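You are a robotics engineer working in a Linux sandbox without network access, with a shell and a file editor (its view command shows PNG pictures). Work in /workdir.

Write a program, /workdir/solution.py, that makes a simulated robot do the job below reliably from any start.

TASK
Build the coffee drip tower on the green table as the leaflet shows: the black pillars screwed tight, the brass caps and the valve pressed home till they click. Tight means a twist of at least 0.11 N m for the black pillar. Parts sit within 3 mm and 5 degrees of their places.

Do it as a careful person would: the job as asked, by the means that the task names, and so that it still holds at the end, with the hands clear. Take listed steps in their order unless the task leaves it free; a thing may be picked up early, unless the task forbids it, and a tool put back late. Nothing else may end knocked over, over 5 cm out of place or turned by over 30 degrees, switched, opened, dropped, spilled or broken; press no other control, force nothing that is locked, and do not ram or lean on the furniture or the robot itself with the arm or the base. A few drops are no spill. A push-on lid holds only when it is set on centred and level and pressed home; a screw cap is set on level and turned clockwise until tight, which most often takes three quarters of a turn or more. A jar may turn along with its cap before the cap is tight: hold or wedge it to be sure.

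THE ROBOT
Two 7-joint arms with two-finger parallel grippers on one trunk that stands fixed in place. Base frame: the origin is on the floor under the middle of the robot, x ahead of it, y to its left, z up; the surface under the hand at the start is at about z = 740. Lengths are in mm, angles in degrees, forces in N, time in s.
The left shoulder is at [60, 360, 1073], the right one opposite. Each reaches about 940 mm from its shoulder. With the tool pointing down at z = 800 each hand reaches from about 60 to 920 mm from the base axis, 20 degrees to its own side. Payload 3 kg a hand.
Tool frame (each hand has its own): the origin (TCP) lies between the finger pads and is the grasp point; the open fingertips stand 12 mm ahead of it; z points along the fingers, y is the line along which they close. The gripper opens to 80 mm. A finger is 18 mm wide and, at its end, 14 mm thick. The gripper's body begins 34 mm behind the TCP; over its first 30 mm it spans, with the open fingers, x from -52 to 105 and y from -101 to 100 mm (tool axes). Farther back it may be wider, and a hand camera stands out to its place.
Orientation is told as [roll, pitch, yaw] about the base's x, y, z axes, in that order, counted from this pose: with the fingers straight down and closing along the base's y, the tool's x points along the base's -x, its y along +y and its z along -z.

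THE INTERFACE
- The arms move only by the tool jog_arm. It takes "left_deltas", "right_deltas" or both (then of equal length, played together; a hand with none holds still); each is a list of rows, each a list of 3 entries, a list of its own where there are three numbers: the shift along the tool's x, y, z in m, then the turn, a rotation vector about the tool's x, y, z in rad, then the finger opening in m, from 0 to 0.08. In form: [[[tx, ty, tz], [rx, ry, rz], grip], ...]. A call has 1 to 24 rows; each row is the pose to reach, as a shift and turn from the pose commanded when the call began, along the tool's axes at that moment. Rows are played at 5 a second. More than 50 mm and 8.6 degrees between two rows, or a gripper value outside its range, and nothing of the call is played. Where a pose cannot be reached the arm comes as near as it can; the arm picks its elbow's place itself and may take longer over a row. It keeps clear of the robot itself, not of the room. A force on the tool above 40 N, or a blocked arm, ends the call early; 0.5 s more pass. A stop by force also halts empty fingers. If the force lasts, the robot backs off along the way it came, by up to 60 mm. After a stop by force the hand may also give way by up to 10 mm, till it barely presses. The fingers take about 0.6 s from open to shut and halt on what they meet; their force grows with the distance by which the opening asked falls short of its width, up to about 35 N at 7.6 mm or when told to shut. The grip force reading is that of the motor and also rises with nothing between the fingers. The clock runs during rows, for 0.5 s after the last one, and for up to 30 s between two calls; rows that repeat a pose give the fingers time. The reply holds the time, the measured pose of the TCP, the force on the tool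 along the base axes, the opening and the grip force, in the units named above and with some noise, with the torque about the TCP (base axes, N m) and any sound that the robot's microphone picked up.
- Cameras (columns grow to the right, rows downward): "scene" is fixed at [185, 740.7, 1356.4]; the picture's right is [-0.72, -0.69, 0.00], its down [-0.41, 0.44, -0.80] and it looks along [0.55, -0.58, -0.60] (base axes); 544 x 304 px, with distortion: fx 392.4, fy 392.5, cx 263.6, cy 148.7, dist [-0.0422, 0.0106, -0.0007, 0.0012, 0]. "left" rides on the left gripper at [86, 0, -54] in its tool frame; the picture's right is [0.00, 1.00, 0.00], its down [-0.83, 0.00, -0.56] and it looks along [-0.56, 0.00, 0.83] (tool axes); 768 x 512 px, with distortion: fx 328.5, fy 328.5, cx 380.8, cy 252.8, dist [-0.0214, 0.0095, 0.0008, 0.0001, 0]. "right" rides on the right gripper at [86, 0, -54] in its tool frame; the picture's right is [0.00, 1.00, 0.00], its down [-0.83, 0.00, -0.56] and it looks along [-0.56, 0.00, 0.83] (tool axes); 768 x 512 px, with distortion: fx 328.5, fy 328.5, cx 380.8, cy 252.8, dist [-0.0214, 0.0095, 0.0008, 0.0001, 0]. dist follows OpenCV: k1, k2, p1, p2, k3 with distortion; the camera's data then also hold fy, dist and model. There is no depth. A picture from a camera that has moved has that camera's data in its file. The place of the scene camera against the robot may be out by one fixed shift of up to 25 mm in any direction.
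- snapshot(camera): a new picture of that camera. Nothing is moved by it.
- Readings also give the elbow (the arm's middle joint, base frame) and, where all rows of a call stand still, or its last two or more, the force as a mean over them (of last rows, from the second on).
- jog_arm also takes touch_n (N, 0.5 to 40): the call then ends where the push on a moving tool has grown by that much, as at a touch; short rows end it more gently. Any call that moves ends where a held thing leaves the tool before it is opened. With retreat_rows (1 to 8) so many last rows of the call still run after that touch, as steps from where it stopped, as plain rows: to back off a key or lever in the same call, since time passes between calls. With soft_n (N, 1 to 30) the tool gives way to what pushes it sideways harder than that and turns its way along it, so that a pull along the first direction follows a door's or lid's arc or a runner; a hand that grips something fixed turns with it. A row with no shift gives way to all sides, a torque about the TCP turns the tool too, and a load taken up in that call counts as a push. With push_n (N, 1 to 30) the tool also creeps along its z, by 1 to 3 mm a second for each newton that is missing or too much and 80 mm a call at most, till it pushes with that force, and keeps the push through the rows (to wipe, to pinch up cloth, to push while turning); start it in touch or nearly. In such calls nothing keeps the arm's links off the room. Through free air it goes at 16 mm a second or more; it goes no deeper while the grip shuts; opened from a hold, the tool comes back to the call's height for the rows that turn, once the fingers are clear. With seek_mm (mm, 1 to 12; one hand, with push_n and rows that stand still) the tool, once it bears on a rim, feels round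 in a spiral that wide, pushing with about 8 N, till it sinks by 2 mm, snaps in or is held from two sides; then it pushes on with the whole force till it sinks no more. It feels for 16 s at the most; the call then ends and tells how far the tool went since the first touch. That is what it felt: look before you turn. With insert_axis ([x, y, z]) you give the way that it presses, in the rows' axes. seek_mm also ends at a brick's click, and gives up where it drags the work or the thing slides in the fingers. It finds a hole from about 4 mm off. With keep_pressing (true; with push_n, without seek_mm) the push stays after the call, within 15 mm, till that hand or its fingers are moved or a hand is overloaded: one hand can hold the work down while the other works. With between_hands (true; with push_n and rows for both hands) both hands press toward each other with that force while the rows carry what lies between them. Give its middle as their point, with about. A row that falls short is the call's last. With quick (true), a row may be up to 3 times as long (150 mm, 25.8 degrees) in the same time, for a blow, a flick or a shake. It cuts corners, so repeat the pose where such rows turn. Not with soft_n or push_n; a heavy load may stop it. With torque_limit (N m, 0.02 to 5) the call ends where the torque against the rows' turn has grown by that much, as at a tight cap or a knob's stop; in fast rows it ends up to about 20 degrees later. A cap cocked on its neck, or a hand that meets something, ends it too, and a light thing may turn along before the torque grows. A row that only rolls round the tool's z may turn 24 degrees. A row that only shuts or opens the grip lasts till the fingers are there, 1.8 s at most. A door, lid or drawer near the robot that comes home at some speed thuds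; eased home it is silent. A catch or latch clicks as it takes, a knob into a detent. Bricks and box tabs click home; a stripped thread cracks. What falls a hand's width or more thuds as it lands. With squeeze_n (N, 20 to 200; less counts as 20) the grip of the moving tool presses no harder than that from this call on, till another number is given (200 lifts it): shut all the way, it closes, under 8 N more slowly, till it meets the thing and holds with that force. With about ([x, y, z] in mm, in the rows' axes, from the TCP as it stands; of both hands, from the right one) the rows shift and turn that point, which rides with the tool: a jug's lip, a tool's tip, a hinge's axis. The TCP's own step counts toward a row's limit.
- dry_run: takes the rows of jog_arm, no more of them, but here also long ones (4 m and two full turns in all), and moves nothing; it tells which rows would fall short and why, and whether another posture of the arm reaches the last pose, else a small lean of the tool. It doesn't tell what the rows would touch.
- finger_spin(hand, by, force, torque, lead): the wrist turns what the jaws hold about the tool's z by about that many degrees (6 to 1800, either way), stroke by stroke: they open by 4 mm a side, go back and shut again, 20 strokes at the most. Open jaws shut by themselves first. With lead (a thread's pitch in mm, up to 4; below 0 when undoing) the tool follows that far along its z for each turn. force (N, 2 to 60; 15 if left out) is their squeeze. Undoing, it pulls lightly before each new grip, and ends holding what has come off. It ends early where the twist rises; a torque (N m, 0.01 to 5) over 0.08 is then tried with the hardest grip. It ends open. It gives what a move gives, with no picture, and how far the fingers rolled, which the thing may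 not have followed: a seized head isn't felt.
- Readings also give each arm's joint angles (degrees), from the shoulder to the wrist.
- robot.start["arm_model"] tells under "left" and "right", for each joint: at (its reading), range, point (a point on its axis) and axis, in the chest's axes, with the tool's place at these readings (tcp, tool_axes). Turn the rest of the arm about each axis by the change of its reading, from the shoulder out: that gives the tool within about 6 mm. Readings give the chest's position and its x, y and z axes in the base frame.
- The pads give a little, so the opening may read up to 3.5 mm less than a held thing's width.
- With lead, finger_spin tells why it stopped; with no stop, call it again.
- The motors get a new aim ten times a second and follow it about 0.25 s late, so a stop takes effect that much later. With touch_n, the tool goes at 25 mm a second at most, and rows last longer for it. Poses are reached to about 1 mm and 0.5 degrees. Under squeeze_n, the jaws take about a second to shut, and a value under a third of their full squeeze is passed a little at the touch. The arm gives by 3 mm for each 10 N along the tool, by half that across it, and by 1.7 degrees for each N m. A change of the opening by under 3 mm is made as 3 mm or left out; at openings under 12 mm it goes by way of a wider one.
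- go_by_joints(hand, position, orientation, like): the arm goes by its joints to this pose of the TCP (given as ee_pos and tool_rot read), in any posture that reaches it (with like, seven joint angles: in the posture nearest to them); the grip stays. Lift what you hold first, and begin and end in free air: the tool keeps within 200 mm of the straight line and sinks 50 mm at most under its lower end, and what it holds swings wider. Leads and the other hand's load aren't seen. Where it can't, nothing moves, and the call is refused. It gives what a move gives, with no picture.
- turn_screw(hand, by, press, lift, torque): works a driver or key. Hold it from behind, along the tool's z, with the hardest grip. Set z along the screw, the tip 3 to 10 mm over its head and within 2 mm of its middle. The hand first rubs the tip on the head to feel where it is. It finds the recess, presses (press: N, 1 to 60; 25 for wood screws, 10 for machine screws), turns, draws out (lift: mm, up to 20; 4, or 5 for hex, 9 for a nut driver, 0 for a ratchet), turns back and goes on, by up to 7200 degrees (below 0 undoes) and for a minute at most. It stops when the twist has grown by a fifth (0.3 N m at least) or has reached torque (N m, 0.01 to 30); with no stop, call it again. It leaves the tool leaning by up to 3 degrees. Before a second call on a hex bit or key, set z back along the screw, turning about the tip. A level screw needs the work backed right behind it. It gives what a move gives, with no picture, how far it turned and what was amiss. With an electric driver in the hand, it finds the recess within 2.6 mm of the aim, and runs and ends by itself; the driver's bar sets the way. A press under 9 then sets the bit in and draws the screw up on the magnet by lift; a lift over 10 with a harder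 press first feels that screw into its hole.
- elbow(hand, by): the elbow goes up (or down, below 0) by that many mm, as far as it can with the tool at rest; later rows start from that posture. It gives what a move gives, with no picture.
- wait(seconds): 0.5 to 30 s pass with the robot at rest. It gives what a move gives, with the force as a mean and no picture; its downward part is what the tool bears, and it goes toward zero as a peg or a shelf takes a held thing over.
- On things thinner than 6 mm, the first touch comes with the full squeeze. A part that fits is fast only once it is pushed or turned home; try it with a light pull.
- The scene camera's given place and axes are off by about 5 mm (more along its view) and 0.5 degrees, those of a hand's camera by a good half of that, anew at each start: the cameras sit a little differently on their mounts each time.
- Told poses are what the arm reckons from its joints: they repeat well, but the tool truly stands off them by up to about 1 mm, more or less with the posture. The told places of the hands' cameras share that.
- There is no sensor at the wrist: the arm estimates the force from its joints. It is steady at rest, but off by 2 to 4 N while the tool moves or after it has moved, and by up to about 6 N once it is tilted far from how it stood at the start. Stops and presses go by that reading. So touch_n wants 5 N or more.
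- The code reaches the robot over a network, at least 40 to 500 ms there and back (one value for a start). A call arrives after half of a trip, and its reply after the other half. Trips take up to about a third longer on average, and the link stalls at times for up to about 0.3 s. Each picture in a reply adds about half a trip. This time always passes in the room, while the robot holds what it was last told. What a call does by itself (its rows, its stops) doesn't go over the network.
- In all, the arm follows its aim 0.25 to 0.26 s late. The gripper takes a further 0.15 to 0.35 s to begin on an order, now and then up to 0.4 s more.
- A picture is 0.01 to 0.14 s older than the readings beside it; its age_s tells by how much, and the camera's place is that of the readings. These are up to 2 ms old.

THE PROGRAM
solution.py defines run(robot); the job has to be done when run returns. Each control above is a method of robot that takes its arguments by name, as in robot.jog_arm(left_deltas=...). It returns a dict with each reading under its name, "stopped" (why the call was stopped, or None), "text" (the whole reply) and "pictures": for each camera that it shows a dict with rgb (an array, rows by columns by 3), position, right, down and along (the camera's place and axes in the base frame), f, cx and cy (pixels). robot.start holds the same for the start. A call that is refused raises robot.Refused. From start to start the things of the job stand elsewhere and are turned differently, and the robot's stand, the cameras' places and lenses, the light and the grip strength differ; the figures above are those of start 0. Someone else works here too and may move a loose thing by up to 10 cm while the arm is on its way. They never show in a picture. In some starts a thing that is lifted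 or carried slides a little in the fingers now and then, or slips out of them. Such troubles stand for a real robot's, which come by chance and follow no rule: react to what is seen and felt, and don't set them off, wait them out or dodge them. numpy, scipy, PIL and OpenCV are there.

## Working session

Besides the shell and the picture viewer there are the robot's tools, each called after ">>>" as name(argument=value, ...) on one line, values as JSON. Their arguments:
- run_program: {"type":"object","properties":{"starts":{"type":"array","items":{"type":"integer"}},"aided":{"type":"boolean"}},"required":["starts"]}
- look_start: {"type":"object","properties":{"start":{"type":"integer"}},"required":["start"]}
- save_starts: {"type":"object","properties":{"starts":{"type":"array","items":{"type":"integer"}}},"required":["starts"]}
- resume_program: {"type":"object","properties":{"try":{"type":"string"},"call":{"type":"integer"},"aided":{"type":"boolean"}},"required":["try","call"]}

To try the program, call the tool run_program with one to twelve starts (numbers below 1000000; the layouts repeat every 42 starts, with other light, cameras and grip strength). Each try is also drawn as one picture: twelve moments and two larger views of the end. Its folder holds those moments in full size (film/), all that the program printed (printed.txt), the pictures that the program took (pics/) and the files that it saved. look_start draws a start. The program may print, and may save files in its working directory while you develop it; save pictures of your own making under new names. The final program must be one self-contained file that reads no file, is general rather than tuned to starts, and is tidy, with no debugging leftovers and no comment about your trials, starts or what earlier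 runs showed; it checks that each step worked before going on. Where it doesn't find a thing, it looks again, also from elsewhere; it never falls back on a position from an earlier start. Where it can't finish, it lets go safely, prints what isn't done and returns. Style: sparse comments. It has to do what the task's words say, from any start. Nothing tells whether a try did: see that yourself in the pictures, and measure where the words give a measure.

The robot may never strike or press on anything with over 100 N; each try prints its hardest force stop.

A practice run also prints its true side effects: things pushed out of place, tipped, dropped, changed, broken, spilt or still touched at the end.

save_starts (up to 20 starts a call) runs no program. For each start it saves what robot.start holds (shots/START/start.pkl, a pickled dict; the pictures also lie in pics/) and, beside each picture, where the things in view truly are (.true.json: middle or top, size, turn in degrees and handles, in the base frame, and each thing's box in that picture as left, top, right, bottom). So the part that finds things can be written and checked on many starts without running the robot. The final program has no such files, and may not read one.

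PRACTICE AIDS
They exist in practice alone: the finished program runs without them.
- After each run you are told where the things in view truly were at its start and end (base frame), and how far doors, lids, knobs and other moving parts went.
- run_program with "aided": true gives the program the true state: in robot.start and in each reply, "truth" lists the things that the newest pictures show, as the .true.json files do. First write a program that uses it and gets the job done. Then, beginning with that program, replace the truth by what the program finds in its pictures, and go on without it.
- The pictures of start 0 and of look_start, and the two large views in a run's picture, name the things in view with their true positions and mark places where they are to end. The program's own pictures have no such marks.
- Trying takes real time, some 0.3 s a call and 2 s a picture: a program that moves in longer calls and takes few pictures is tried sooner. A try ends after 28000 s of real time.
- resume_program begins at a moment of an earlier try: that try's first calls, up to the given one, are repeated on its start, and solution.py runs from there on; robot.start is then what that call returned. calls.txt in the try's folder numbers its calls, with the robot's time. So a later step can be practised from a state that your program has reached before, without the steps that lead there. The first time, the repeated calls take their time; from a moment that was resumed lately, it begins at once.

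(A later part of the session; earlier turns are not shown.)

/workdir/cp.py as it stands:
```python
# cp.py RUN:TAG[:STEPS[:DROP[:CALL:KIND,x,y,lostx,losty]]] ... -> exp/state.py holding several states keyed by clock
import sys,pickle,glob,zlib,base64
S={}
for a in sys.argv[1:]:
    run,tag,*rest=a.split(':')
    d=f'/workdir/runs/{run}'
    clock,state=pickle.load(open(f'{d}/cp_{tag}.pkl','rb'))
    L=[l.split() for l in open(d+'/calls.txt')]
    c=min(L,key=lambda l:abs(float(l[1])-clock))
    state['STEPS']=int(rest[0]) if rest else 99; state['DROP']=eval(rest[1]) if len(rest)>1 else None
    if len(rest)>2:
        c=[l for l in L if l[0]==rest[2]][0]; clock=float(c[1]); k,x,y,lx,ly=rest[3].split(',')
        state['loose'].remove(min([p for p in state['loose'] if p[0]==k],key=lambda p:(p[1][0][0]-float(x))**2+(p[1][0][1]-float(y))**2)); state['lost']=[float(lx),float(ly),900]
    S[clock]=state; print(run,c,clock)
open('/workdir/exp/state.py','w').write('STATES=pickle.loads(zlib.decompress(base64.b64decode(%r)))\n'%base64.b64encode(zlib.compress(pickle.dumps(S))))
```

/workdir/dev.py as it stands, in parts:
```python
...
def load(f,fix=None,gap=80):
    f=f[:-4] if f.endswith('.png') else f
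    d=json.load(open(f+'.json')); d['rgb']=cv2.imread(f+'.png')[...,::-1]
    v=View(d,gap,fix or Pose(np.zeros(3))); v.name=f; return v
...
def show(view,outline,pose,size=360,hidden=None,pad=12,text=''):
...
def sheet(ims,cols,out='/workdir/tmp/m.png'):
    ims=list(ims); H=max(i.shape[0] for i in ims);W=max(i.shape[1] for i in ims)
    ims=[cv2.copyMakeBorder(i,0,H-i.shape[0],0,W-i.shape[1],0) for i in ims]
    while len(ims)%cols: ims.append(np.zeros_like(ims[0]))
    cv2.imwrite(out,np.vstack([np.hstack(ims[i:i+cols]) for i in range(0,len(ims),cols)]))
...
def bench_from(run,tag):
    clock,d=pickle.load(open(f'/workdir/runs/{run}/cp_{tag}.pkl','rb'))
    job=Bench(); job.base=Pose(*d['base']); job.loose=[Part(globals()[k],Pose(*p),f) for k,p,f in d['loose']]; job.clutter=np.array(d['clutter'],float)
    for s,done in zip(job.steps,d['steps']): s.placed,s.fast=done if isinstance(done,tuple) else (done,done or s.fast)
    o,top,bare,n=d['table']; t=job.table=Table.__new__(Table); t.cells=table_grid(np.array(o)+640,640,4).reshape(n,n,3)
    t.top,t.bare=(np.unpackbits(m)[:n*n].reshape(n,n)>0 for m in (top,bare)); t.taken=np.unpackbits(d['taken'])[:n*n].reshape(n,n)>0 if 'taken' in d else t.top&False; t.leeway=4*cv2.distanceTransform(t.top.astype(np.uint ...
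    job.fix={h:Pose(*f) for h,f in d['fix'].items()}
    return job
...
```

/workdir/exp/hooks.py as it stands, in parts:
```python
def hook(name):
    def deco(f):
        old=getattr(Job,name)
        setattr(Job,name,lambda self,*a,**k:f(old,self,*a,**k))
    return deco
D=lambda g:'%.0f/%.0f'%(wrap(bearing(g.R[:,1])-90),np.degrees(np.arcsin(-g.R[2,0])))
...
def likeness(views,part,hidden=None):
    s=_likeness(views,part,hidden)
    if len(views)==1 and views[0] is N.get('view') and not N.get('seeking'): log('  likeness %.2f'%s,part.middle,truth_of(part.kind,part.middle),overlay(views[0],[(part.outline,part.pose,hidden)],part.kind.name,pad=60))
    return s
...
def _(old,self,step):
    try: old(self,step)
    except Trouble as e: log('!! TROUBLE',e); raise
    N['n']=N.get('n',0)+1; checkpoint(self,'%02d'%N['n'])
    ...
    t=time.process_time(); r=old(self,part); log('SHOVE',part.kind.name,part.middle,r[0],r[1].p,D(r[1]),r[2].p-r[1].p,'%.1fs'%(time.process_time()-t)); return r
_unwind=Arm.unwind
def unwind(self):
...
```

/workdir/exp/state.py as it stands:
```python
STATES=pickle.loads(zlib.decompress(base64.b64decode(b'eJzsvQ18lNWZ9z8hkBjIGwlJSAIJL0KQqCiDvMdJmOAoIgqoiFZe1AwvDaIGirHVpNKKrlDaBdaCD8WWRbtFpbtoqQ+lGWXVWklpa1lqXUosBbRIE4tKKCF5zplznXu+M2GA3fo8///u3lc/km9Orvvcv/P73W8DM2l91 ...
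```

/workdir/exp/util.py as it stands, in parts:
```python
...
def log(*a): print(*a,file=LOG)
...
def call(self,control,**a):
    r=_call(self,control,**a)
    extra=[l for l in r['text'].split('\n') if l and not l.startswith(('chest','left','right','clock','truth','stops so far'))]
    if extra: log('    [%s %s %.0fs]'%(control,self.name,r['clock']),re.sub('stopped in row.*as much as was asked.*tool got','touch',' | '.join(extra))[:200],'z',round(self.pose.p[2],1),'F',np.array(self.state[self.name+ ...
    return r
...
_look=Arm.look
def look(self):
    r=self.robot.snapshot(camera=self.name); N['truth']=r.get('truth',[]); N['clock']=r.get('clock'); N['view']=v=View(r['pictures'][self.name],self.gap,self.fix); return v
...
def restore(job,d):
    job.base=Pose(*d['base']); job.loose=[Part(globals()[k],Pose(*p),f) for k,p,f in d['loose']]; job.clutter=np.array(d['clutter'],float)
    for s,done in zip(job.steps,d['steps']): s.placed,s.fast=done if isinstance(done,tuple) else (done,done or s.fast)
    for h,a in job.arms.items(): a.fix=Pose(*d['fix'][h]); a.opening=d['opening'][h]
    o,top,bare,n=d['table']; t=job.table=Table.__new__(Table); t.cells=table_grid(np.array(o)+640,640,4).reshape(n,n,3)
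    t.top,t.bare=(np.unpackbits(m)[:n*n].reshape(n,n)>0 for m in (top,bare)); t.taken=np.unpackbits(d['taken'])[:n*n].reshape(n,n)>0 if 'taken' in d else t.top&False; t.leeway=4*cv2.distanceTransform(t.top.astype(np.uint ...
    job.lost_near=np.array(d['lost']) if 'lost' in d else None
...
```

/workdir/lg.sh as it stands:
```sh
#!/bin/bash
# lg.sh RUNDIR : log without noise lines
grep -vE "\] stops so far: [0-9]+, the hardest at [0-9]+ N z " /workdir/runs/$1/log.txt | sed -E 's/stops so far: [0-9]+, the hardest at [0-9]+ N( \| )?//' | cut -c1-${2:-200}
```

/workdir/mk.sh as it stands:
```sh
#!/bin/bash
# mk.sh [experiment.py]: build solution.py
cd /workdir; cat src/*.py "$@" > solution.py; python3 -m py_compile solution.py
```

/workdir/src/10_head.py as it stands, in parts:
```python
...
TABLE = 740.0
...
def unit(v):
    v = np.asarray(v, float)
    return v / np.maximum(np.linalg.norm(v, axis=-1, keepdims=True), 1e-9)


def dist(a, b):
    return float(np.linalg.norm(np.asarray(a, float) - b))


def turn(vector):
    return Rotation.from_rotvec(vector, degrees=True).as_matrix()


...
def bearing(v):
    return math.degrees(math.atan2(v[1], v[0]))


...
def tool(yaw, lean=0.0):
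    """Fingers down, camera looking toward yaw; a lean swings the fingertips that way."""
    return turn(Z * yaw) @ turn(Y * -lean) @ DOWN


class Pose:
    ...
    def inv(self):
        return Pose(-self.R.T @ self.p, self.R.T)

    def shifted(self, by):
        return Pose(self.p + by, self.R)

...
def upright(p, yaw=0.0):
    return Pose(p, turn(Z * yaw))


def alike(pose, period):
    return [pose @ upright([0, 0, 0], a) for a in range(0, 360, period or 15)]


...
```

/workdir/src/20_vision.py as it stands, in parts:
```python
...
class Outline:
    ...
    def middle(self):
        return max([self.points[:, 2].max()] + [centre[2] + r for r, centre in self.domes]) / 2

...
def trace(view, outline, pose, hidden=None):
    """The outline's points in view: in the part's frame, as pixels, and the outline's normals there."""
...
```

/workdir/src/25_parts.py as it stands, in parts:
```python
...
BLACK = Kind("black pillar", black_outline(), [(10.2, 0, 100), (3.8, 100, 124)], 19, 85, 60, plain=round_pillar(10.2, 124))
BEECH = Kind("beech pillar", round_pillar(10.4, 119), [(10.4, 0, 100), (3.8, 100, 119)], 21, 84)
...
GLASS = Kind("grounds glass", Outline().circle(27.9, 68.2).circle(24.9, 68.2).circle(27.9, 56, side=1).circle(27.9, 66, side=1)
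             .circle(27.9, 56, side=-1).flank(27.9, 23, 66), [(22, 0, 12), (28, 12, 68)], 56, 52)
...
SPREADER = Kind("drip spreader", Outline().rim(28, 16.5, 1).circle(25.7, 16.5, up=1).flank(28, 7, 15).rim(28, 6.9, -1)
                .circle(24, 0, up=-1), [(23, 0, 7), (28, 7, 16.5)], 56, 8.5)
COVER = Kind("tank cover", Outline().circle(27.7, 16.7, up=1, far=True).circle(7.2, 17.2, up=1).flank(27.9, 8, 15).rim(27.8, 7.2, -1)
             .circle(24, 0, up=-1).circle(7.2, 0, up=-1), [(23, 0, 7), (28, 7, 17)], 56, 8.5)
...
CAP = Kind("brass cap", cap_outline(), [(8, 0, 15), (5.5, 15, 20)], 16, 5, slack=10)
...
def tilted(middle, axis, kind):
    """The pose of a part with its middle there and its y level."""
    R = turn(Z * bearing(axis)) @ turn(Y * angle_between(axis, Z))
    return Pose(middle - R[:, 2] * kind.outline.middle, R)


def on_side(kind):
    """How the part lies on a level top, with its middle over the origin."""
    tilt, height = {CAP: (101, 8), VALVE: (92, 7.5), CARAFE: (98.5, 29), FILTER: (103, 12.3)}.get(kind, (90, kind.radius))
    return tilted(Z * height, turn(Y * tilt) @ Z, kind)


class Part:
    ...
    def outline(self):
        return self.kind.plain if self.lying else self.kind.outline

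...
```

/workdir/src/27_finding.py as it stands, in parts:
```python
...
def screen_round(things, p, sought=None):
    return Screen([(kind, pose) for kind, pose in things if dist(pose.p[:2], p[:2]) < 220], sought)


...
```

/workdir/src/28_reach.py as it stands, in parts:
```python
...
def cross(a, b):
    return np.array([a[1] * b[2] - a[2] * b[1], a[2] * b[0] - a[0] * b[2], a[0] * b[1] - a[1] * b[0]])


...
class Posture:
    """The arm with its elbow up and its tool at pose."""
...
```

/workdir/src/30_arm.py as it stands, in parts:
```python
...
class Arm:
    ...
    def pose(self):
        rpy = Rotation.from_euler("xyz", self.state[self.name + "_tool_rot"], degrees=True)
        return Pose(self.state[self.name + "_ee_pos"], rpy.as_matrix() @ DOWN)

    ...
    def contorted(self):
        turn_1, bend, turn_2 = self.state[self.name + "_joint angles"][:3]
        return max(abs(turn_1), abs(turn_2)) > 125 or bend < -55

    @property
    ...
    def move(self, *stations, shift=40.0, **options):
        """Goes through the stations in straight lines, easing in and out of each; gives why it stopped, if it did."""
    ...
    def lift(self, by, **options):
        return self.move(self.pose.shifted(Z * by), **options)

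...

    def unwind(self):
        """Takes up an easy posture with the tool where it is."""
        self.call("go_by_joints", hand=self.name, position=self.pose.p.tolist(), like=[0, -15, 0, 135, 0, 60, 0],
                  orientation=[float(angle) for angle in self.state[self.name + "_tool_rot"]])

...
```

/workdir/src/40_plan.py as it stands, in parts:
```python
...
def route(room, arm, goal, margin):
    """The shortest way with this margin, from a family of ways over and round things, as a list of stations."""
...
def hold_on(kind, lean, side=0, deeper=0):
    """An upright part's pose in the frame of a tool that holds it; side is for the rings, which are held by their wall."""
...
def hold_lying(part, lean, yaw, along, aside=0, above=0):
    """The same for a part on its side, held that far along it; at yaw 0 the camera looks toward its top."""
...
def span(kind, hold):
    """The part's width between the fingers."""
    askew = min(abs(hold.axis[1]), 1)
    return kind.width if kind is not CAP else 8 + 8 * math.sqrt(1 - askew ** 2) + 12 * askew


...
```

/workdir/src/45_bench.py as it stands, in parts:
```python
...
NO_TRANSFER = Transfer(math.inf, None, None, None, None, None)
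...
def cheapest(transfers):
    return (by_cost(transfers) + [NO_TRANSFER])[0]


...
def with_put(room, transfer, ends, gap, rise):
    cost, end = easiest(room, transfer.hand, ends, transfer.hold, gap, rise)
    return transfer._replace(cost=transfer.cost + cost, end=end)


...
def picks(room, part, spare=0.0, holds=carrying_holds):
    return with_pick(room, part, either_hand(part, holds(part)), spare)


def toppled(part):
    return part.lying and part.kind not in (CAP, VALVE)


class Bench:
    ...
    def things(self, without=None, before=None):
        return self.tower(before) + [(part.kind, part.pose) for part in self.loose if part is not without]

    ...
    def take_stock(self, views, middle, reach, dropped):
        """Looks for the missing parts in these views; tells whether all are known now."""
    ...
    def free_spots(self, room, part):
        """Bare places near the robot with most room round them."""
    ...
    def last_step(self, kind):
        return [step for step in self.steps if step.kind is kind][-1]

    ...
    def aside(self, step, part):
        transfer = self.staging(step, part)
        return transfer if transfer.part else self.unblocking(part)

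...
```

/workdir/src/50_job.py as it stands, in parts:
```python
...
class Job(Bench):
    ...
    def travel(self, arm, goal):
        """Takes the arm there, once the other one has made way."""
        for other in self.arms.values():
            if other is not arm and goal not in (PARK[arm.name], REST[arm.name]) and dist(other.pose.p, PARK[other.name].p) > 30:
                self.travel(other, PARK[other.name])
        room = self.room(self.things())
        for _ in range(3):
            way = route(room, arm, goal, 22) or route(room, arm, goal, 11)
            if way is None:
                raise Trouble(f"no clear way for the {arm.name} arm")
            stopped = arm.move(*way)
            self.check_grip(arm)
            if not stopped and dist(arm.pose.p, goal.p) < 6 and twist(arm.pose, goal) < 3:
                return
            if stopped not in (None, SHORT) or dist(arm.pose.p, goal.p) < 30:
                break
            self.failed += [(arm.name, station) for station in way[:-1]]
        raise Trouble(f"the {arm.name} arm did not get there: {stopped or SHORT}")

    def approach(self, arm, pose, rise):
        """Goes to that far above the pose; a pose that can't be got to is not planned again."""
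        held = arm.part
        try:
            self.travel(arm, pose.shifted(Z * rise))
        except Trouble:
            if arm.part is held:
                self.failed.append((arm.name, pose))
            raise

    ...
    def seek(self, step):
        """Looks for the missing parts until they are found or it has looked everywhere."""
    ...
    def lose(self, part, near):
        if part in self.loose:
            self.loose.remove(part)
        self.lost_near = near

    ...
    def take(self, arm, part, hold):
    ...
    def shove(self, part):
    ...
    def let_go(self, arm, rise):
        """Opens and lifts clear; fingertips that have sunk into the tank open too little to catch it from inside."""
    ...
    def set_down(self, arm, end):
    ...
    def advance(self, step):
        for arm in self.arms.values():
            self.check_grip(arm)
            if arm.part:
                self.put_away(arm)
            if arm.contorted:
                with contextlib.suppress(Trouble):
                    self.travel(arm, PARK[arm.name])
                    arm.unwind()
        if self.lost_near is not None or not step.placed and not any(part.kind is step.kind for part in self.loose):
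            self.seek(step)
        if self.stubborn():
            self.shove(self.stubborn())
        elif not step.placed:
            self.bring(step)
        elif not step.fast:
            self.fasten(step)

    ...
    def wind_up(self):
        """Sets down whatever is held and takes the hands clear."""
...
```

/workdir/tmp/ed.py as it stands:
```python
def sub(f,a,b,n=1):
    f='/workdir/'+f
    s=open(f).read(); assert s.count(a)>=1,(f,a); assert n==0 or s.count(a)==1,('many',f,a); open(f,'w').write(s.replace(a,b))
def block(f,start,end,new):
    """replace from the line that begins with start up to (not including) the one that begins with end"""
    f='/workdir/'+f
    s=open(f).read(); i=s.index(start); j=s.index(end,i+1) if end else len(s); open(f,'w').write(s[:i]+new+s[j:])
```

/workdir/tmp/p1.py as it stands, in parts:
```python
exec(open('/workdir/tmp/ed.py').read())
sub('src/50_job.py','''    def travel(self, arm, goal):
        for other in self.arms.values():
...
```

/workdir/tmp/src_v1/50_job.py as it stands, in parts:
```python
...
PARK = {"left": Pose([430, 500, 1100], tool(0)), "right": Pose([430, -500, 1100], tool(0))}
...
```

>>> resume_program(try="032_start9", call=60, aided=true)

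```text
start 9: the program ran to its end; ended at 588 s after 64 calls; force stops 0; side effects: none; picture: runs/036_start9/film.png
truly, at the start (base frame, mm): beech pillar middle [548.0, -143.0, 811.0], turned -60.0 degrees; beech pillar middle [576.0, -190.0, 811.0], turned -60.0 degrees; beech pillar middle [603.0, -238.0, 811.0], turned -60.0 degrees; walnut ring middle [467.0, 200.0, 745.0], turned -95.0 degrees; walnut ring middle [690.0, 192.0, 745.0], turned -92.0 degrees; amber carafe middle [493.0, 338.0, 774.0], turned 21.0 degrees; grounds glass middle [627.0, 332.0, 774.0], turned 141.0 degrees; blue drip tank middle [733.0, 319.0, 779.0], turned -118.0 degrees; stem filter middle [760.0, -40.0, 766.0], turned 97.0 degrees; drip spreader middle [730.0, 76.0, 748.0], turned 93.0 degrees; tank cover middle [781.0, -155.0, 748.0], turned -64.0 degrees; black pillar middle [488.0, -178.0, 814.0], turned -60.0 degrees; brass cap middle [695.0, -149.0, 748.0], turned 73.0 degrees; black pillar middle [515.0, -225.0, 814.0], turned -60.0 degrees; brass cap middle [512.0, -387.0, 748.0], turned -93.0 degrees; black pillar middle [543.0, -273.0, 814.0], turned -60.0 degrees
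truly, at the end (base frame, mm): beech pillar middle [548.0, -143.0, 811.0], turned -60.0 degrees; beech pillar middle [576.0, -190.0, 811.0], turned -60.0 degrees; beech pillar middle [603.0, -238.0, 811.0], turned -60.0 degrees; walnut ring middle [467.0, 200.0, 745.0], turned -95.0 degrees; walnut ring middle [690.0, 192.0, 745.0], turned -92.0 degrees; amber carafe middle [493.0, 338.0, 774.0], turned 21.0 degrees; grounds glass middle [627.0, 332.0, 774.0], turned 141.0 degrees; blue drip tank middle [733.0, 319.0, 779.0], turned -118.0 degrees; stem filter middle [760.0, -40.0, 766.0], turned 97.0 degrees; drip spreader middle [730.0, 76.0, 748.0], turned 93.0 degrees; tank cover middle [781.0, -155.0, 748.0], turned -64.0 degrees; black pillar middle [631.0, -5.0, 825.0], turned -69.0 degrees; brass cap middle [695.0, -149.0, 748.0], turned 73.0 degrees; black pillar middle [555.0, 61.0, 825.0], turned -24.0 degrees; brass cap middle [512.0, -387.0, 748.0], turned -93.0 degrees; black pillar middle [536.0, -37.0, 825.0], turned -55.0 degrees
finished 587.5 4
```

>>> resume_program(try="032_start20", call=342, aided=true)

```text
start 20: the program ran to its end; ended at 1243 s after 43 calls; force stops 0; side effects: none; picture: runs/037_start20/film.png
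truly, at the start (base frame, mm): beech pillar middle [700.0, 10.0, 811.0], turned -90.0 degrees; beech pillar middle [700.0, -45.0, 811.0], turned -90.0 degrees; beech pillar middle [700.0, -100.0, 811.0], turned -90.0 degrees; walnut ring middle [578.0, 345.0, 745.0], turned -90.0 degrees; walnut ring middle [722.0, 343.0, 745.0], turned -91.0 degrees; amber carafe middle [498.0, 520.0, 774.0], turned 50.0 degrees; grounds glass middle [405.0, 347.0, 774.0], turned 83.0 degrees; blue drip tank middle [669.0, 464.0, 779.0], turned -87.0 degrees; stem filter middle [858.0, 23.0, 766.0], turned 142.0 degrees; drip spreader middle [765.0, 125.0, 748.0], turned 74.0 degrees; tank cover middle [873.0, 99.0, 748.0], turned -3.0 degrees; black pillar middle [630.0, 10.0, 814.0], turned -90.0 degrees; brass cap middle [522.0, -68.0, 748.0], turned 135.0 degrees; black pillar middle [630.0, -45.0, 814.0], turned -90.0 degrees; brass cap middle [497.0, 66.0, 748.0], turned -156.0 degrees; black pillar middle [630.0, -100.0, 814.0], turned -90.0 degrees
truly, at the end (base frame, mm): beech pillar middle [683.0, 156.0, 933.0], turned -68.0 degrees; beech pillar middle [606.0, 218.0, 933.0], turned -53.0 degrees; beech pillar middle [590.0, 119.0, 933.0], turned -53.0 degrees; walnut ring middle [617.0, 153.0, 978.0], turned 142.0 degrees; walnut ring middle [641.0, 161.0, 868.0], turned -98.0 degrees; amber carafe middle [626.0, 164.0, 797.0], turned 57.0 degrees; grounds glass middle [627.0, 163.0, 889.0], turned 75.0 degrees; blue drip tank middle [669.0, 464.0, 779.0], turned -87.0 degrees; stem filter middle [626.0, 163.0, 886.0], turned 179.0 degrees; drip spreader middle [627.0, 163.0, 925.0], turned 67.0 degrees; tank cover middle [400.0, -140.0, 748.0], turned 133.0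 degrees; black pillar middle [605.0, 218.0, 825.0], turned -53.0 degrees; brass cap middle [522.0, -68.0, 748.0], turned 135.0 degrees; black pillar middle [590.0, 119.0, 825.0], turned -53.0 degrees; brass cap middle [683.0, 156.0, 994.0], turned 81.0 degrees; black pillar middle [684.0, 155.0, 825.0], turned 8.0 degrees
finished 1242.5 15
```

>>> resume_program(try="032_start25", call=129, aided=true)

```text
start 25: the program ran to its end; ended at 604 s after 14 calls; force stops 0; side effects: none; picture: runs/038_start25/film.png
truly, at the start (base frame, mm): beech pillar middle [539.0, -192.0, 811.0], turned -70.0 degrees; beech pillar middle [558.0, -244.0, 811.0], turned -70.0 degrees; beech pillar middle [577.0, -296.0, 811.0], turned -70.0 degrees; walnut ring middle [417.0, 150.0, 745.0], turned 165.0 degrees; walnut ring middle [704.0, 195.0, 745.0], turned 83.0 degrees; amber carafe middle [427.0, 297.0, 774.0], turned -41.0 degrees; grounds glass middle [575.0, 230.0, 774.0], turned -68.0 degrees; blue drip tank middle [608.0, 348.0, 779.0], turned -93.0 degrees; stem filter middle [432.0, -56.0, 766.0], turned -33.0 degrees; drip spreader middle [721.0, -3.0, 748.0], turned 114.0 degrees; tank cover middle [734.0, -323.0, 748.0], turned 54.0 degrees; black pillar middle [474.0, -216.0, 814.0], turned -70.0 degrees; brass cap middle [775.0, -67.0, 748.0], turned 129.0 degrees; black pillar middle [492.0, -268.0, 814.0], turned -70.0 degrees; brass cap middle [797.0, -213.0, 748.0], turned 132.0 degrees; black pillar middle [511.0, -319.0, 814.0], turned -70.0 degrees
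truly, at the end (base frame, mm): 
Setback: no clear way for the left arm.
Setback: no clear way for the left arm.
Setback: no clear way for the left arm.
Setback: no clear way for the left arm.
Setback: no clear way for the left arm.
Setback: no clear way for the left arm.
Setback: no clear way for the left arm.
Setback: no clear way for the left arm.
Setback: no clear way for the left arm.
Setback: no clear way for the left arm.
Setback: no clear way for the left arm.
Setback: no clear way for the left arm.
Setback: no clear way for the left arm.
Setback: no clear way for the left arm.
Setback: no clear way for the left arm.
Setback: no clear way for the left arm.
Setback: no clear way for the left arm.
Setback: no clear way for the left arm.
Setback: no clear way for the left arm.
Setback: no clear way for the left arm.
Setback: no clear way for the left arm.
TROUBLE gave up on the carafe 4
```

```bash
cd /workdir && for r in 036_start9 037_start20 038_start25; do ./lg.sh $r 250 | grep "PLAN\|SHOVE\|stock\|likeness\|touch\|UNWIND\|travel" | head -12; echo; done
```

```text
  stock 3 True [('black pillar', [464.0, 39.0, 749.0], 89, 0.74, 'T[463.0, 39.0, 750.0] tilt 90')]
PLAN black pillar left cost 12.1 pick [464.2  38.7 749.3] -145/-35 stage [400.   72.7 740. ] -150/54 0.9s
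  likeness 0.65 [463.6  38.9 749.3] T[463.0, 39.0, 750.0] tilt 90 d001
    [jog_arm left 270s] touch z 826.5 F [ 1.5  2.8 -2. ] gap 21.0
PLAN black pillar right cost 1.6 pick [400.   72.7 801.6] 60/-0 put 12/-0 6.2s
  likeness 0.84 [400.5  73.8 801.6] T[401.0, 73.0, 802.0] tilt 0 d003
    [jog_arm right 305s] touch z 864.4 F [-0.7 -2.1  0. ] gap 18.6
PLAN black pillar right cost 2.5 pick [ 542.9 -272.6  813.6] 33/-0 put 36/-0 0.3s
  likeness 0.85 [ 542.8 -272.3  813.6] T[543.0, -273.0, 814.0] tilt 0 d007
    [jog_arm right 451s] touch z 863.8 F [-1.5 -0.8  0.8] gap 18.6

  stock 3 True [('brass cap', [471.0, 176.0, 748.0], 101, 0.74, 'T[522.0, -68.0, 748.0] tilt 100')]
PLAN brass cap right cost 13.4 pick [471.2 175.6 748. ] 1/-0 stage [395.  142.9 749.9] 120/-0 8.1s
  likeness 0.71 [470.2 175.4 748. ] T[522.0, -68.0, 748.0] tilt 100 d001
  likeness 0.71 [472.7 175.3 750.1] T[522.0, -68.0, 748.0] tilt 100 d002
    [jog_arm right 1184s] touch z 752.8 F [0.1 1.2 0. ] gap 14.5
PLAN brass cap left cost 10.8 pick [400.  134.3 748. ] -60/-34 put -114/67 0.3s
  likeness 0.80 [399.4 134.9 748. ] T[522.0, -68.0, 748.0] tilt 100 d003
  likeness 0.67 [399.6 134.2 750.1] T[522.0, -68.0, 748.0] tilt 100 d004
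    [jog_arm left 1222s] touch z 1000.4 F [0.5 2.4 0.2] gap 14.2
    [jog_arm left 1225s] heard: snap | touch z 995.7 F [ 1.4  3.6 -0.2] gap 14.5

  travel failed no clear way for the left arm [592.9 -62.  988.2] [424.  207.6 930. ] [-0.2 -0.7 58.4] [91.8, 83.3, -99.2, 87.9, 84.3, 99.2, 118.5] model [313.  36.   0. -80.] [  73.2  354.5 1399.3] [132.0, 44.9, 1123.2]
  travel failed no clear way for the left arm [592.9 -62.  988.2] [409.7 247.7 930. ] [ -0.7  -0.6 133.4] [91.8, 83.3, -99.2, 87.9, 84.3, 99.2, 118.5] model [287.  36.   0.   0.] [  47.5  364.  1399.3] [132.0, 44.9, 1123.2]
  travel failed the left arm did not get there: it fell short [590.6 -61.9 986.8] [450.8 271.1 930. ] [   0.3   -0.4 -141. ] [91.1, 89.1, -104.2, 88.2, 89.7, 103.9, 118.9] model [319.  36.   0.  90.] [  79.6  355.6 1399. ] [133.9, 42.9, 1098.0]
  stock 3 False []
  travel failed no clear way for the left arm [590.6 -61.9 986.8] [ 427.4  264.8 1030. ] [-18.7  11.4 115. ] [91.1, 89.1, -104.2, 88.2, 89.7, 103.9, 118.9] model [401.  74.   4. -11.] [  53.4  361.5 1399.5] [133.9, 42.9, 1098.0]
  travel failed no clear way for the left arm [590.6 -61.9 986.8] [ 607.4  254.8 1030. ] [ -8.5   5.1 116. ] [91.1, 89.1, -104.2, 88.2, 89.7, 103.9, 118.9] model [528.  67.   2. -10.] [ 184.7  337.  1374. ] [133.9, 42.9, 1098.0]
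  travel failed no clear way for the left arm [590.6 -61.9 986.8] [ 617.4   34.8 1030. ] [-12.6   7.6 115.7] [91.1, 89.1, -104.2, 88.2, 89.7, 103.9, 118.9] model [622.  78.   6. -27.] [ 244.9  259.2 1322.6] [133.9, 42.9, 1098.0]
  travel failed no clear way for the left arm [590.6 -61.9 986.8] [ 427.4   34.8 1030. ] [-18.7  11.4 115. ] [91.1, 89.1, -104.2, 88.2, 89.7, 103.9, 118.9] model [488.  72.  11. -33.] [ 129.4  306.6 1387.6] [133.9, 42.9, 1098.0]
  travel failed no clear way for the left arm [590.6 -61.9 986.8] [ 430.  500. 1100.] [ -0.4   0.  116.2] [91.1, 89.1, -104.2, 88.2, 89.7, 103.9, 118.9] model [386.  66.   0.  21.] [ -11.3  333.  1390.6] [133.9, 42.9, 1098.0]
  travel failed no clear way for the left arm [ 431.3 -500.5 1100.6] [ 427.4 -335.2 1030. ] [-0.3 18.2  0.1] [11.6, -32.1, -28.5, 142.0, -16.2, 67.5, -6.9] model [393.  74.   1.  -3.] [  43.4 -361.  1399.2] [-37.1, -420.0, 1379.1]
  travel failed no clear way for the left arm [590.6 -61.9 986.8] [ 430.  500. 1100.] [ -0.4   0.  116.2] [91.1, 89.1, -104.2, 88.2, 89.7, 103.9, 118.9] model [386.  66.   0.  21.] [ -11.3  333.  1390.6] [133.9, 42.9, 1098.0]
  travel failed no clear way for the left arm [ 431.3 -500.5 1100.6] [ 607.4 -325.2 1030. ] [-0.3  8.2  0.1] [11.6, -32.1, -28.5, 142.0, -16.2, 67.5, -6.9] model [520.  67.   1.  -3.] [ 179.2 -352.7 1377. ] [-37.1, -420.0, 1379.1]
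```

```bash
cd /workdir && cat > tmp/e.py <<'E'
exec(open('/workdir/tmp/ed.py').read())
f='src/50_job.py'
sub(f,'''            if arm.contorted:
                with contextlib.suppress(Trouble):
                    self.travel(arm, PARK[arm.name])
                    arm.unwind()
''','')
sub(f,'''            way = route(room, arm, goal, 22) or route(room, arm, goal, 11)
            if way is None:
''','''            way = route(room, arm, goal, 22) or route(room, arm, goal, 11)
            if arm.contorted or way is None and route(room, arm, PARK[arm.name], 11) is None:
                self.untangle(arm)
                way = route(room, arm, goal, 22) or route(room, arm, goal, 11)
            if way is None:
''')
sub(f,'''    def approach(self, arm, pose, rise):''','''    def untangle(self, arm):
        """Gets the arm out of an awkward posture: straight up, and then by its joints to above its parking place."""
        arm.lift(max(1180 - arm.pose.p[2], 1), shift=10, touch_n=12)
        if arm.pose.p[2] > max(pose.p[2] + kind.height for kind, pose in self.things()) + 70 + 110 * bool(arm.part):
            arm.call("go_by_joints", hand=arm.name, position=(PARK[arm.name].p + Z * 80).tolist(), orientation=[0, 0, 0],
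                     like=[0, -15, 0, 135, 0, 60, 0])

    def approach(self, arm, pose, rise):''')
f='src/30_arm.py'
block(f,'    def unwind(self):','    def look(self):','')
sub(f,'''        turn_1, bend, turn_2 = self.state[self.name + "_joint angles"][:3]
        return max(abs(turn_1), abs(turn_2)) > 125 or bend < -55
''','''        sag = Posture(self.name, self.pose).elbow[2] - self.state[self.name + "_elbow"][2]
        return sag > 140 or max(map(abs, self.state[self.name + "_joint angles"][:3])) > 140
''')
block('exp/hooks.py','_unwind=Arm.unwind',None,'''@hook('untangle')
def _(old,self,arm):
    j=arm.state[arm.name+'_joint angles']; p=arm.pose.p; old(self,arm); log('UNTANGLE',arm.name,p,j,arm.pose.p,arm.state[arm.name+'_joint angles'])
@hook('travel')
def _(old,self,arm,goal):
    old(self,arm,goal); sag=Posture(arm.name,arm.pose).elbow[2]-arm.state[arm.name+'_elbow'][2]; j=arm.state[arm.name+'_joint angles']
    if sag>70 or max(map(abs,j[:3]))>100: log('  sag %.0f'%sag,arm.name,arm.pose.p,j)
''')
E
python3 tmp/e.py; cat > exp/special.py <<'E'
def put(job,part,ends,holds,gap_rise=3):
    room=job.room(job.things(part)); best=NO_TRANSFER
    for t in picks(room,part,30,lambda p:holds): best=cheapest([best,with_put(room,t,ends,span(part.kind,t.hold)+8,50)])
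    arm=job.arms[best.hand]; part.pose=best.start; job.take(arm,part,best.hold); g=best.end@arm.hold.inv()
    job.approach(arm,g,50); arm.move(g.shifted(Z*-2),shift=3,touch_n=7); job.let_go(arm,55); log('PUT',part.kind.name,best.end.p,best.end.axis); return arm,best.end
def special(job):
    for what in SPECIAL:
        if what=='cap':
            part=[p for p in job.loose if p.kind is CAP][0]; s=job.free_spots(job.room(job.things()),part)[0]
            put(job,part,alike(tilted(s+Z*10.5,-Z,CAP),0),[(hold_lying(part,l,y,8),0) for l in (35,-35,42,-42) for y in (0,180)])
        if what in ('cover','spreader','glass'):
            kind={'cover':COVER,'spreader':SPREADER,'glass':GLASS}[what]; part=[p for p in job.loose if p.kind is kind][0]; s=job.free_spots(job.room(job.things()),part)[0]
            if kind is GLASS:
                _,e=put(job,part,[upright(s,y)@on_side(kind) for y in range(0,360,30)],[(hold_on(kind,l),0) for l in (42,-42,-49)]); part=Part(kind,e); job.loose.append(part)
                put(job,part,alike(tilted(s+Z*34.3,-Z,kind),0),[(hold_lying(part,l,y,24),0) for l in (42,-42,49,-49) for y in (0,180)])
            else:
                put(job,part,[tilted(s+Z*46,turn(Z*y)@turn(Y*125)@Z,kind) for y in range(0,360,30)],[(hold_on(kind,l,0,7),0) for l in (49,-49,-56)])
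        if what=='pillar':
            B=[p for p in job.loose if p.kind is BLACK]; E=[p for p in job.loose if p.kind is BEECH]; part=B[0]
            across=unit(np.mean([p.pose.p for p in E],0)-np.mean([p.pose.p for p in B],0)); row=unit(E[np.argmin([p.pose.p[1] for p in E])].pose.p-E[np.argmax([p.pose.p[1] for p in E])].pose.p); across=np.cross(Z,row)
            mid=np.mean([p.pose.p for p in E],0)-70*across; mid[2]=TABLE; s=mid-across*(90+38)
            arm,e=put(job,part,[tilted(s+Z*10.5,row*k,BLACK)@upright([0,0,0],a) for k in (1,-1) for a in range(0,360,30)],[(hold_on(BLACK,l),0) for l in (42,-42,-49)])
            a=Pose(s-across*35+Z*15,tool(bearing(across))); arm.opening=0; job.approach(arm,a,50); arm.move(a,shift=5); arm.move(a.shifted(across*41),shift=2); arm.move(a.shifted(across*30)); arm.lift(60)
        job.lost_near=s; job.seek(job.last_step(part.kind))
        for _ in range(6):
            found=[p for p in job.loose if p.kind is part.kind and dist(p.middle[:2],s[:2])<120 and (toppled(p) or p.upturned)]+[p for p in job.loose if p.kind is part.kind and toppled(p)]
            if not found: break
            try:
                t=job.aside(job.last_step(part.kind),found[0]); log('ASIDE',t.cost,t.hand,t.part and (t.part.kind.name,D(t.start@t.hold.inv()),t.end.p,t.end.axis,D(t.end@t.hold.inv())))
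                if not t.part: job.shove(found[0])
                else: arm=job.arms[t.hand]; t.part.pose=t.start; job.take(arm,t.part,t.hold); job.set_down(arm,t.end); job.lose(job.loose[-1],t.end.p)
            except Trouble as e: log('!! TROUBLE',e)
            if job.lost_near is not None: job.seek(job.last_step(part.kind))
def run(robot):
    job=Job(robot); state=STATES[min(STATES,key=lambda c:abs(c-robot.start['clock']))]; restore(job,state); globals().update(SPECIAL=state['DROP'])
    try: special(job); job.wind_up()
    except Exception: print(traceback.format_exc()[-900:])
E
python3 cp.py "032_start9:01:2:['pillar','cap','cover','spreader','glass']" && ./mk.sh exp/util.py exp/state.py exp/hooks.py exp/special.py
```

```text
032_start9 ['49', '218.5', 's', 'jog_arm'] 218.5
```

>>> resume_program(try="032_start9", call=49, aided=true)

```text
start 9: the program ran to its end; ended at 219 s after 0 calls; force stops 0; side effects: none; picture: runs/039_start9/film.png
truly, at the start (base frame, mm): beech pillar middle [548.0, -143.0, 811.0], turned -60.0 degrees; beech pillar middle [576.0, -190.0, 811.0], turned -60.0 degrees; beech pillar middle [603.0, -238.0, 811.0], turned -60.0 degrees; walnut ring middle [467.0, 200.0, 745.0], turned -95.0 degrees; walnut ring middle [690.0, 192.0, 745.0], turned -92.0 degrees; amber carafe middle [493.0, 338.0, 774.0], turned 21.0 degrees; grounds glass middle [627.0, 332.0, 774.0], turned 141.0 degrees; blue drip tank middle [733.0, 319.0, 779.0], turned -118.0 degrees; stem filter middle [760.0, -40.0, 766.0], turned 97.0 degrees; drip spreader middle [730.0, 76.0, 748.0], turned 93.0 degrees; tank cover middle [781.0, -155.0, 748.0], turned -64.0 degrees; black pillar middle [488.0, -178.0, 814.0],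 turned -60.0 degrees; brass cap middle [695.0, -149.0, 748.0], turned 73.0 degrees; black pillar middle [515.0, -225.0, 814.0], turned -60.0 degrees; brass cap middle [512.0, -387.0, 748.0], turned -93.0 degrees; black pillar middle [543.0, -273.0, 814.0], turned -60.0 degrees
truly, at the end (base frame, mm): beech pillar middle [548.0, -143.0, 811.0], turned -60.0 degrees; beech pillar middle [576.0, -190.0, 811.0], turned -60.0 degrees; beech pillar middle [603.0, -238.0, 811.0], turned -60.0 degrees; walnut ring middle [467.0, 200.0, 745.0], turned -95.0 degrees; walnut ring middle [690.0, 192.0, 745.0], turned -92.0 degrees; amber carafe middle [493.0, 338.0, 774.0], turned 21.0 degrees; grounds glass middle [627.0, 332.0, 774.0], turned 141.0 degrees; blue drip tank middle [733.0, 319.0, 779.0], turned -118.0 degrees; stem filter middle [760.0, -40.0, 766.0], turned 97.0 degrees; drip spreader middle [730.0, 76.0, 748.0], turned 93.0 degrees; tank cover middle [781.0, -155.0, 748.0], turned -64.0 degrees; black pillar middle [641.0, 9.0, 825.0], turned -62.0 degrees; brass cap middle [695.0, -149.0, 748.0], turned 73.0 degrees; black pillar middle [515.0, -225.0, 814.0], turned -60.0 degrees; brass cap middle [512.0, -387.0, 748.0], turned -93.0 degrees; black pillar middle [543.0, -273.0, 814.0], turned -60.0 degrees
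Traceback (most recent call last):
  File "solution.py", line 2126, in run
    try: special(job); job.wind_up()
         ~~~~~~~^^^^^
  File "solution.py", line 2112, in special
    arm,e=put(job,part,[tilted(s+Z*10.5,row*k,BLACK)@upright([0,0,0],a) for k in (1,-1) for a in range(0,360,30)],[(hold_on(BLACK,l),0) for l in (42,-42,-49)])
          ~~~^^^^^^^^^^^^^^^^^^^^^^^^^^^^^^^^^^^^^^^^^^^^^^^^^^^^^^^^^^^^^^^^^^^^^^^^^^^^^^^^^^^^^^^^^^^^^^^^^^^^^^^^^^^^^^^^^^^^^^^^^^^^^^^^^^^^^^^^^^^^^^^^^^
  File "solution.py", line 2094, in put
    arm=job.arms[best.hand]; part.pose=best.start; job.take(arm,part,best.hold); g=best.end@arm.hold.inv()
        ~~~~~~~~^^^^^^^^^^^
KeyError: None
```

```bash
cd /workdir && cat > tmp/e.py <<'E'
exec(open('/workdir/tmp/ed.py').read())
block('exp/special.py','            arm,e=put(job,part,[tilted(s+Z*10.5','            a=Pose(s-across','''            F=job.free_spots(job.room(job.things()),part)
            arm,e=put(job,part,[upright(f,y)@on_side(BLACK)@upright([0,0,0],a) for f in F[:3] for y in range(0,360,45) for a in range(0,360,30)],[(hold_on(BLACK,l),0) for l in (42,-42,-35)])
            part=Part(BLACK,tilted(e(Z*BLACK.outline.middle),e.axis,BLACK)); job.loose.append(part)
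            arm,e=put(job,part,[tilted(s+Z*10.2,row*k,BLACK) for k in (1,-1)],[(hold_lying(part,0,y,55),0) for y in (0,180)])
''')
sub('exp/special.py','def special(job):\n    for what in SPECIAL:\n','def special(job,what):\n    if True:\n')
sub('exp/special.py','''    try: special(job); job.wind_up()
    except Exception: print(traceback.format_exc()[-900:])''','''    for what in SPECIAL:
        log('#### ',what)
        try: special(job,what)
        except Exception: print(what,traceback.format_exc()[-300:])
    job.wind_up()''')
E
python3 tmp/e.py; ./mk.sh exp/util.py exp/state.py exp/hooks.py exp/special.py
```

```text
(no output)
```

>>> resume_program(try="032_start9", call=49, aided=true)

```text
start 9: the program ran to its end; ended at 568 s after 151 calls; force stops 0; side effects: none; picture: runs/040_start9/film.png
truly, at the start (base frame, mm): beech pillar middle [548.0, -143.0, 811.0], turned -60.0 degrees; beech pillar middle [576.0, -190.0, 811.0], turned -60.0 degrees; beech pillar middle [603.0, -238.0, 811.0], turned -60.0 degrees; walnut ring middle [467.0, 200.0, 745.0], turned -95.0 degrees; walnut ring middle [690.0, 192.0, 745.0], turned -92.0 degrees; amber carafe middle [493.0, 338.0, 774.0], turned 21.0 degrees; grounds glass middle [627.0, 332.0, 774.0], turned 141.0 degrees; blue drip tank middle [733.0, 319.0, 779.0], turned -118.0 degrees; stem filter middle [760.0, -40.0, 766.0], turned 97.0 degrees; drip spreader middle [730.0, 76.0, 748.0], turned 93.0 degrees; tank cover middle [781.0, -155.0, 748.0], turned -64.0 degrees; black pillar middle [488.0, -178.0, 814.0], turned -60.0 degrees; brass cap middle [695.0, -149.0, 748.0], turned 73.0 degrees; black pillar middle [515.0, -225.0, 814.0], turned -60.0 degrees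; brass cap middle [512.0, -387.0, 748.0], turned -93.0 degrees; black pillar middle [543.0, -273.0, 814.0], turned -60.0 degrees
truly, at the end (base frame, mm): 
pillar ^^^^^^^^^^^^^^^^^^^^^^^^^^^^^^^^^^^^^^^^^^^^^^^^^^^^^^^^^^^^^^^^^^^^^^^^^^^^^^^^^^^^^^^^^^^^^^^^^^^^^^^^^^^^^
  File "solution.py", line 2094, in put
    arm=job.arms[best.hand]; part.pose=best.start; job.take(arm,part,best.hold); g=best.end@arm.hold.inv()
        ~~~~~~~~^^^^^^^^^^^
KeyError: None

cap ^^^^^^^^^^^^^^^^^^^^^^^^^^^^^^^^^^^^^^^^^^^^^^^^^^^^^^^^^^^^^^^^^^^^^^^^^^^^^^^^^^^^^^^^^^^^^^^^^^^^^^^^^^^^^
  File "solution.py", line 2094, in put
    arm=job.arms[best.hand]; part.pose=best.start; job.take(arm,part,best.hold); g=best.end@arm.hold.inv()
        ~~~~~~~~^^^^^^^^^^^
KeyError: None

cover ^^^^^^^^^^^^^^^^^^^^^^^^^^^^^^^^^^^^^^^^^^^^^^^^^^^^^^^^^^^^^^^^^^^^^^^^^^^^^^^^^^^^^^^^^^^^^^^^^^^^^^^^^^^^^
  File "solution.py", line 2094, in put
    arm=job.arms[best.hand]; part.pose=best.start; job.take(arm,part,best.hold); g=best.end@arm.hold.inv()
        ~~~~~~~~^^^^^^^^^^^
KeyError: None

spreader ^^^^^^^^^^^^^^^^^^^^^^^^^^^^^^^^^^^^^^^^^^^^^^^^^^^^^^^^^^^^^^^^^^^^^^^^^^^^^^^^^^^^^^^^^^^^^^^^^^^^^^^^^^^^^
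  File "solution.py", line 2094, in put
    arm=job.arms[best.hand]; part.pose=best.start; job.take(arm,part,best.hold); g=best.end@arm.hold.inv()
        ~~~~~~~~^^^^^^^^^^^
KeyError: None
```

```bash
cd /workdir && ./lg.sh 040_start9 190 | grep -v "refresh\|^SEEK\|in seat\|took\|  hold" | head -70
```

```text
####  pillar
####  cap
####  cover
####  spreader
####  glass
  likeness 0.57 [627.1 332.8 774.1] T[627.0, 332.0, 774.0] tilt 0 d001
    [jog_arm left 238s] touch z 770.3 F [-2.   1.5  1.2] gap 54.6
PUT grounds glass [417.1 -17.8 768. ] [-0.5 -0.9  0. ]
  likeness 0.43 [399.8 -47.6 768. ] T[400.0, -48.0, 768.0] tilt 90 d002
  sag 129 right [401.1 -45.1 836.5] [-13.8, 66.3, 71.3, 108.0, -53.7, 103.3, -155.6]
    [jog_arm right 269s] touch z 787.5 F [-0.7  1.5  2.2] gap 54.6
PUT grounds glass [400.  -47.3 808.4] [-0. -0. -1.]
UNTANGLE right [402.3 -45.3 843. ] [-13.4, 64.3, 70.9, 108.2, -52.7, 102.8, -156.1] [ 429.8 -500.5 1180.1] [-12.3, -29.9, -6.8, 132.0, -3.5, 77.9, -17.3]
  stock 3 True [('grounds glass', [544.0, -212.0, 768.0], 90, 0.62, 'T[401.0, -47.0, 774.0] tilt 180')]
ASIDE 5.291413759421526 left ('black pillar', '-30/-0', array([400. ,  73.5, 740. ]), array([0., 0., 1.]), '-45/-0')
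  likeness 0.86 [ 515.8 -225.4  813.6] T[515.0, -225.0, 814.0] tilt 0 d003
    [jog_arm left 344s] touch z 838.6 F [-0.4  0.1  1.6] gap 18.6
  stock 3 True [('black pillar', [399.0, 74.0, 802.0], 0, 0.85, 'T[399.0, 74.0, 802.0] tilt 0')]
ASIDE 4.097718386277741 right ('black pillar', '33/-0', array([ 700. , -347.2,  740. ]), array([0., 0., 1.]), '-0/-0')
  likeness 0.84 [ 542.8 -272.5  813.6] T[543.0, -273.0, 814.0] tilt 0 d005
    [jog_arm right 382s] touch z 836.4 F [-2.2  0.6  2.1] gap 18.6
  stock 3 True [('black pillar', [699.0, -347.0, 802.0], 0, 0.85, 'T[699.0, -347.0, 802.0] tilt 0')]
ASIDE 3.979156466176872 right ('beech pillar', '-15/-0', array([ 700. , -227.2,  740. ]), array([0., 0., 1.]), '30/-0')
  likeness 0.78 [ 603.  -237.4  811.1] T[603.0, -238.0, 811.0] tilt 0 d007
    [jog_arm right 420s] touch z 835.9 F [-3.9  0.2  1.3] gap 20.1
  stock 3 True [('beech pillar', [700.0, -226.0, 799.0], 0, 0.79, 'T[701.0, -227.0, 799.0] tilt 0')]
ASIDE 3.6207092224129407 left ('beech pillar', '-45/-0', array([610., 344., 740.]), array([0., 0., 1.]), '0/-0')
  likeness 0.77 [ 575.9 -190.4  811.1] T[576.0, -190.0, 811.0] tilt 0 d009
    [jog_arm left 456s] stopped in row 1 (left hand): the held thing left the tool; the commanded pose is now the measured one z 908.3 F [-0.6 -0.7  0.7] gap 0.0
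!! TROUBLE the beech pillar slipped out
  sag 74 right [ 584.  -224.3  929.3] [-59.5, 42.5, 78.6, 124.5, -51.0, 58.2, -55.1]
  stock 3 True [('beech pillar', [556.0, -271.0, 763.0], 90, 0.72, 'T[557.0, -272.0, 762.0] tilt 90'), ('grounds glass', [536.0, -290.0, 768.0], 90, 0.38, 'T[401.0, -47.0, 774.0] tilt 180')]
ASIDE 27.829508296265303 left ('beech pillar', '-68/-0', array([459.1, -45.9, 750.4]), array([-1.,  0.,  0.]), '-180/-0')
  sag 68 right [ 428.4 -499.1 1099.9] [-138.9, 48.4, 129.4, 140.4, -36.4, 77.9, 11.0]
  likeness 0.53 [ 556.9 -271.3  762.9] T[557.0, -272.0, 762.0] tilt 90 d010
    [jog_arm left 515s] touch z 797.8 F [ 1.1 -0.5  1.8] gap 19.8
!! TROUBLE the beech pillar did not come down on the table
ASIDE 15.878880986378961 right ('grounds glass', '-165/28', array([ 400. , -345.9,  740. ]), array([0., 0., 1.]), '-75/-62')
  travel failed no clear way for the right arm [ 428.3 -499.  1100. ] [ 556.3 -283.8  831.1] [ 40.1  -5.3 159.8] [-138.8, 48.6, 129.3, 140.4, -36.5, 77.9, 11.1] model [521.  65.   3. 184.] [
!! TROUBLE no clear way for the right arm
  sag 61 left [363.7 -68.3 809. ] [-65.2, -44.1, 122.7, 127.0, 59.6, 43.0, 45.3]
    [jog_arm left 534s] touch z 797.8 F [ 0.6 -0.5  1.6] gap 19.8
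  sag 49 left [356.3 -45.8 809.6] [-66.4, -38.7, 124.6, 131.7, 56.8, 38.9, 15.4]
    [jog_arm left 540s] touch z 791.1 F [-0.2  0.3  0.1] gap 19.8
  sag 41 left [570.5 323.2 810.2] [-119.9, -37.0, 128.1, 130.5, 52.2, 36.9, -0.9]
    [jog_arm left 550s] touch z 769.5 F [ 0.8 -0.4  4.2] gap 19.8
    [jog_arm left 554s] touch z 768.5 F [1.4 1.9 0.1] gap 19.8
  sag 68 right [ 429.7 -499.6 1100. ] [-138.6, 48.4, 129.1, 140.2, -36.6, 77.9, 11.1]
  sag 119 left [ 318.6  230.7 1118.6] [-35.8, -74.0, 41.7, 150.6, 39.8, 96.2, -16.9]
  sag 38 right [ 319.4 -230.7 1121. ] [-115.1, 58.1, 151.2, 152.4, -24.2, 83.2, 51.7]
```

```bash
cd /workdir; ls runs/040_start9/pics/*.png | xargs -n1 basename | head -9 | tr '\n' ' '; cat > tmp/t14.py <<'E'
exec(open('/workdir/dev.py').read())
job=bench_from('032_start9','01'); fs=sorted(f for f in glob.glob('runs/040_start9/pics/*.png') if 'scene' not in f and '/000_' not in f)[2:5]; print(fs)
V=[load(f,job.fix['left' if 'left' in f else 'right']) for f in fs]
job.loose=[p for p in job.loose if p.kind is not GLASS]; n=len(job.loose); t=time.time()
job.take_stock(V,np.array([400,-47,740.]),190,True); ims=[]
for p in job.loose[n:]:
    hid=screen_round(job.things(p),p.middle,p.kind); print(p.middle,p.tilt,p.score,[len(trace(v,p.outline,p.pose,hid)[0]) for v in V],time.time()-t); ims+=[show(v,p.outline,p.pose,300,hid) for v in V]
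p=Part(GLASS,tilted(np.array([401,-47,774.]),-Z,GLASS)); print(likeness(V,p)); ims+=[show(v,p.outline,p.pose,300) for v in V]
sheet(ims,3)
E
python3 tmp/t14.py
```

```text
066_left.png 081_right.png 100_right.png 103_right.png 105_right.png 109_left.png 116_left.png 125_left.png 127_left.png ['runs/040_start9/pics/100_right.png', 'runs/040_start9/pics/103_right.png', 'runs/040_start9/pics/105_right.png']
[ 543.59 -212.14  768.  ] 89.99999999999999 0.6158533509375766 [83, 118, 0] 8.372538805007935
0.4275818267018346xargs: basename: terminated by signal 13
```

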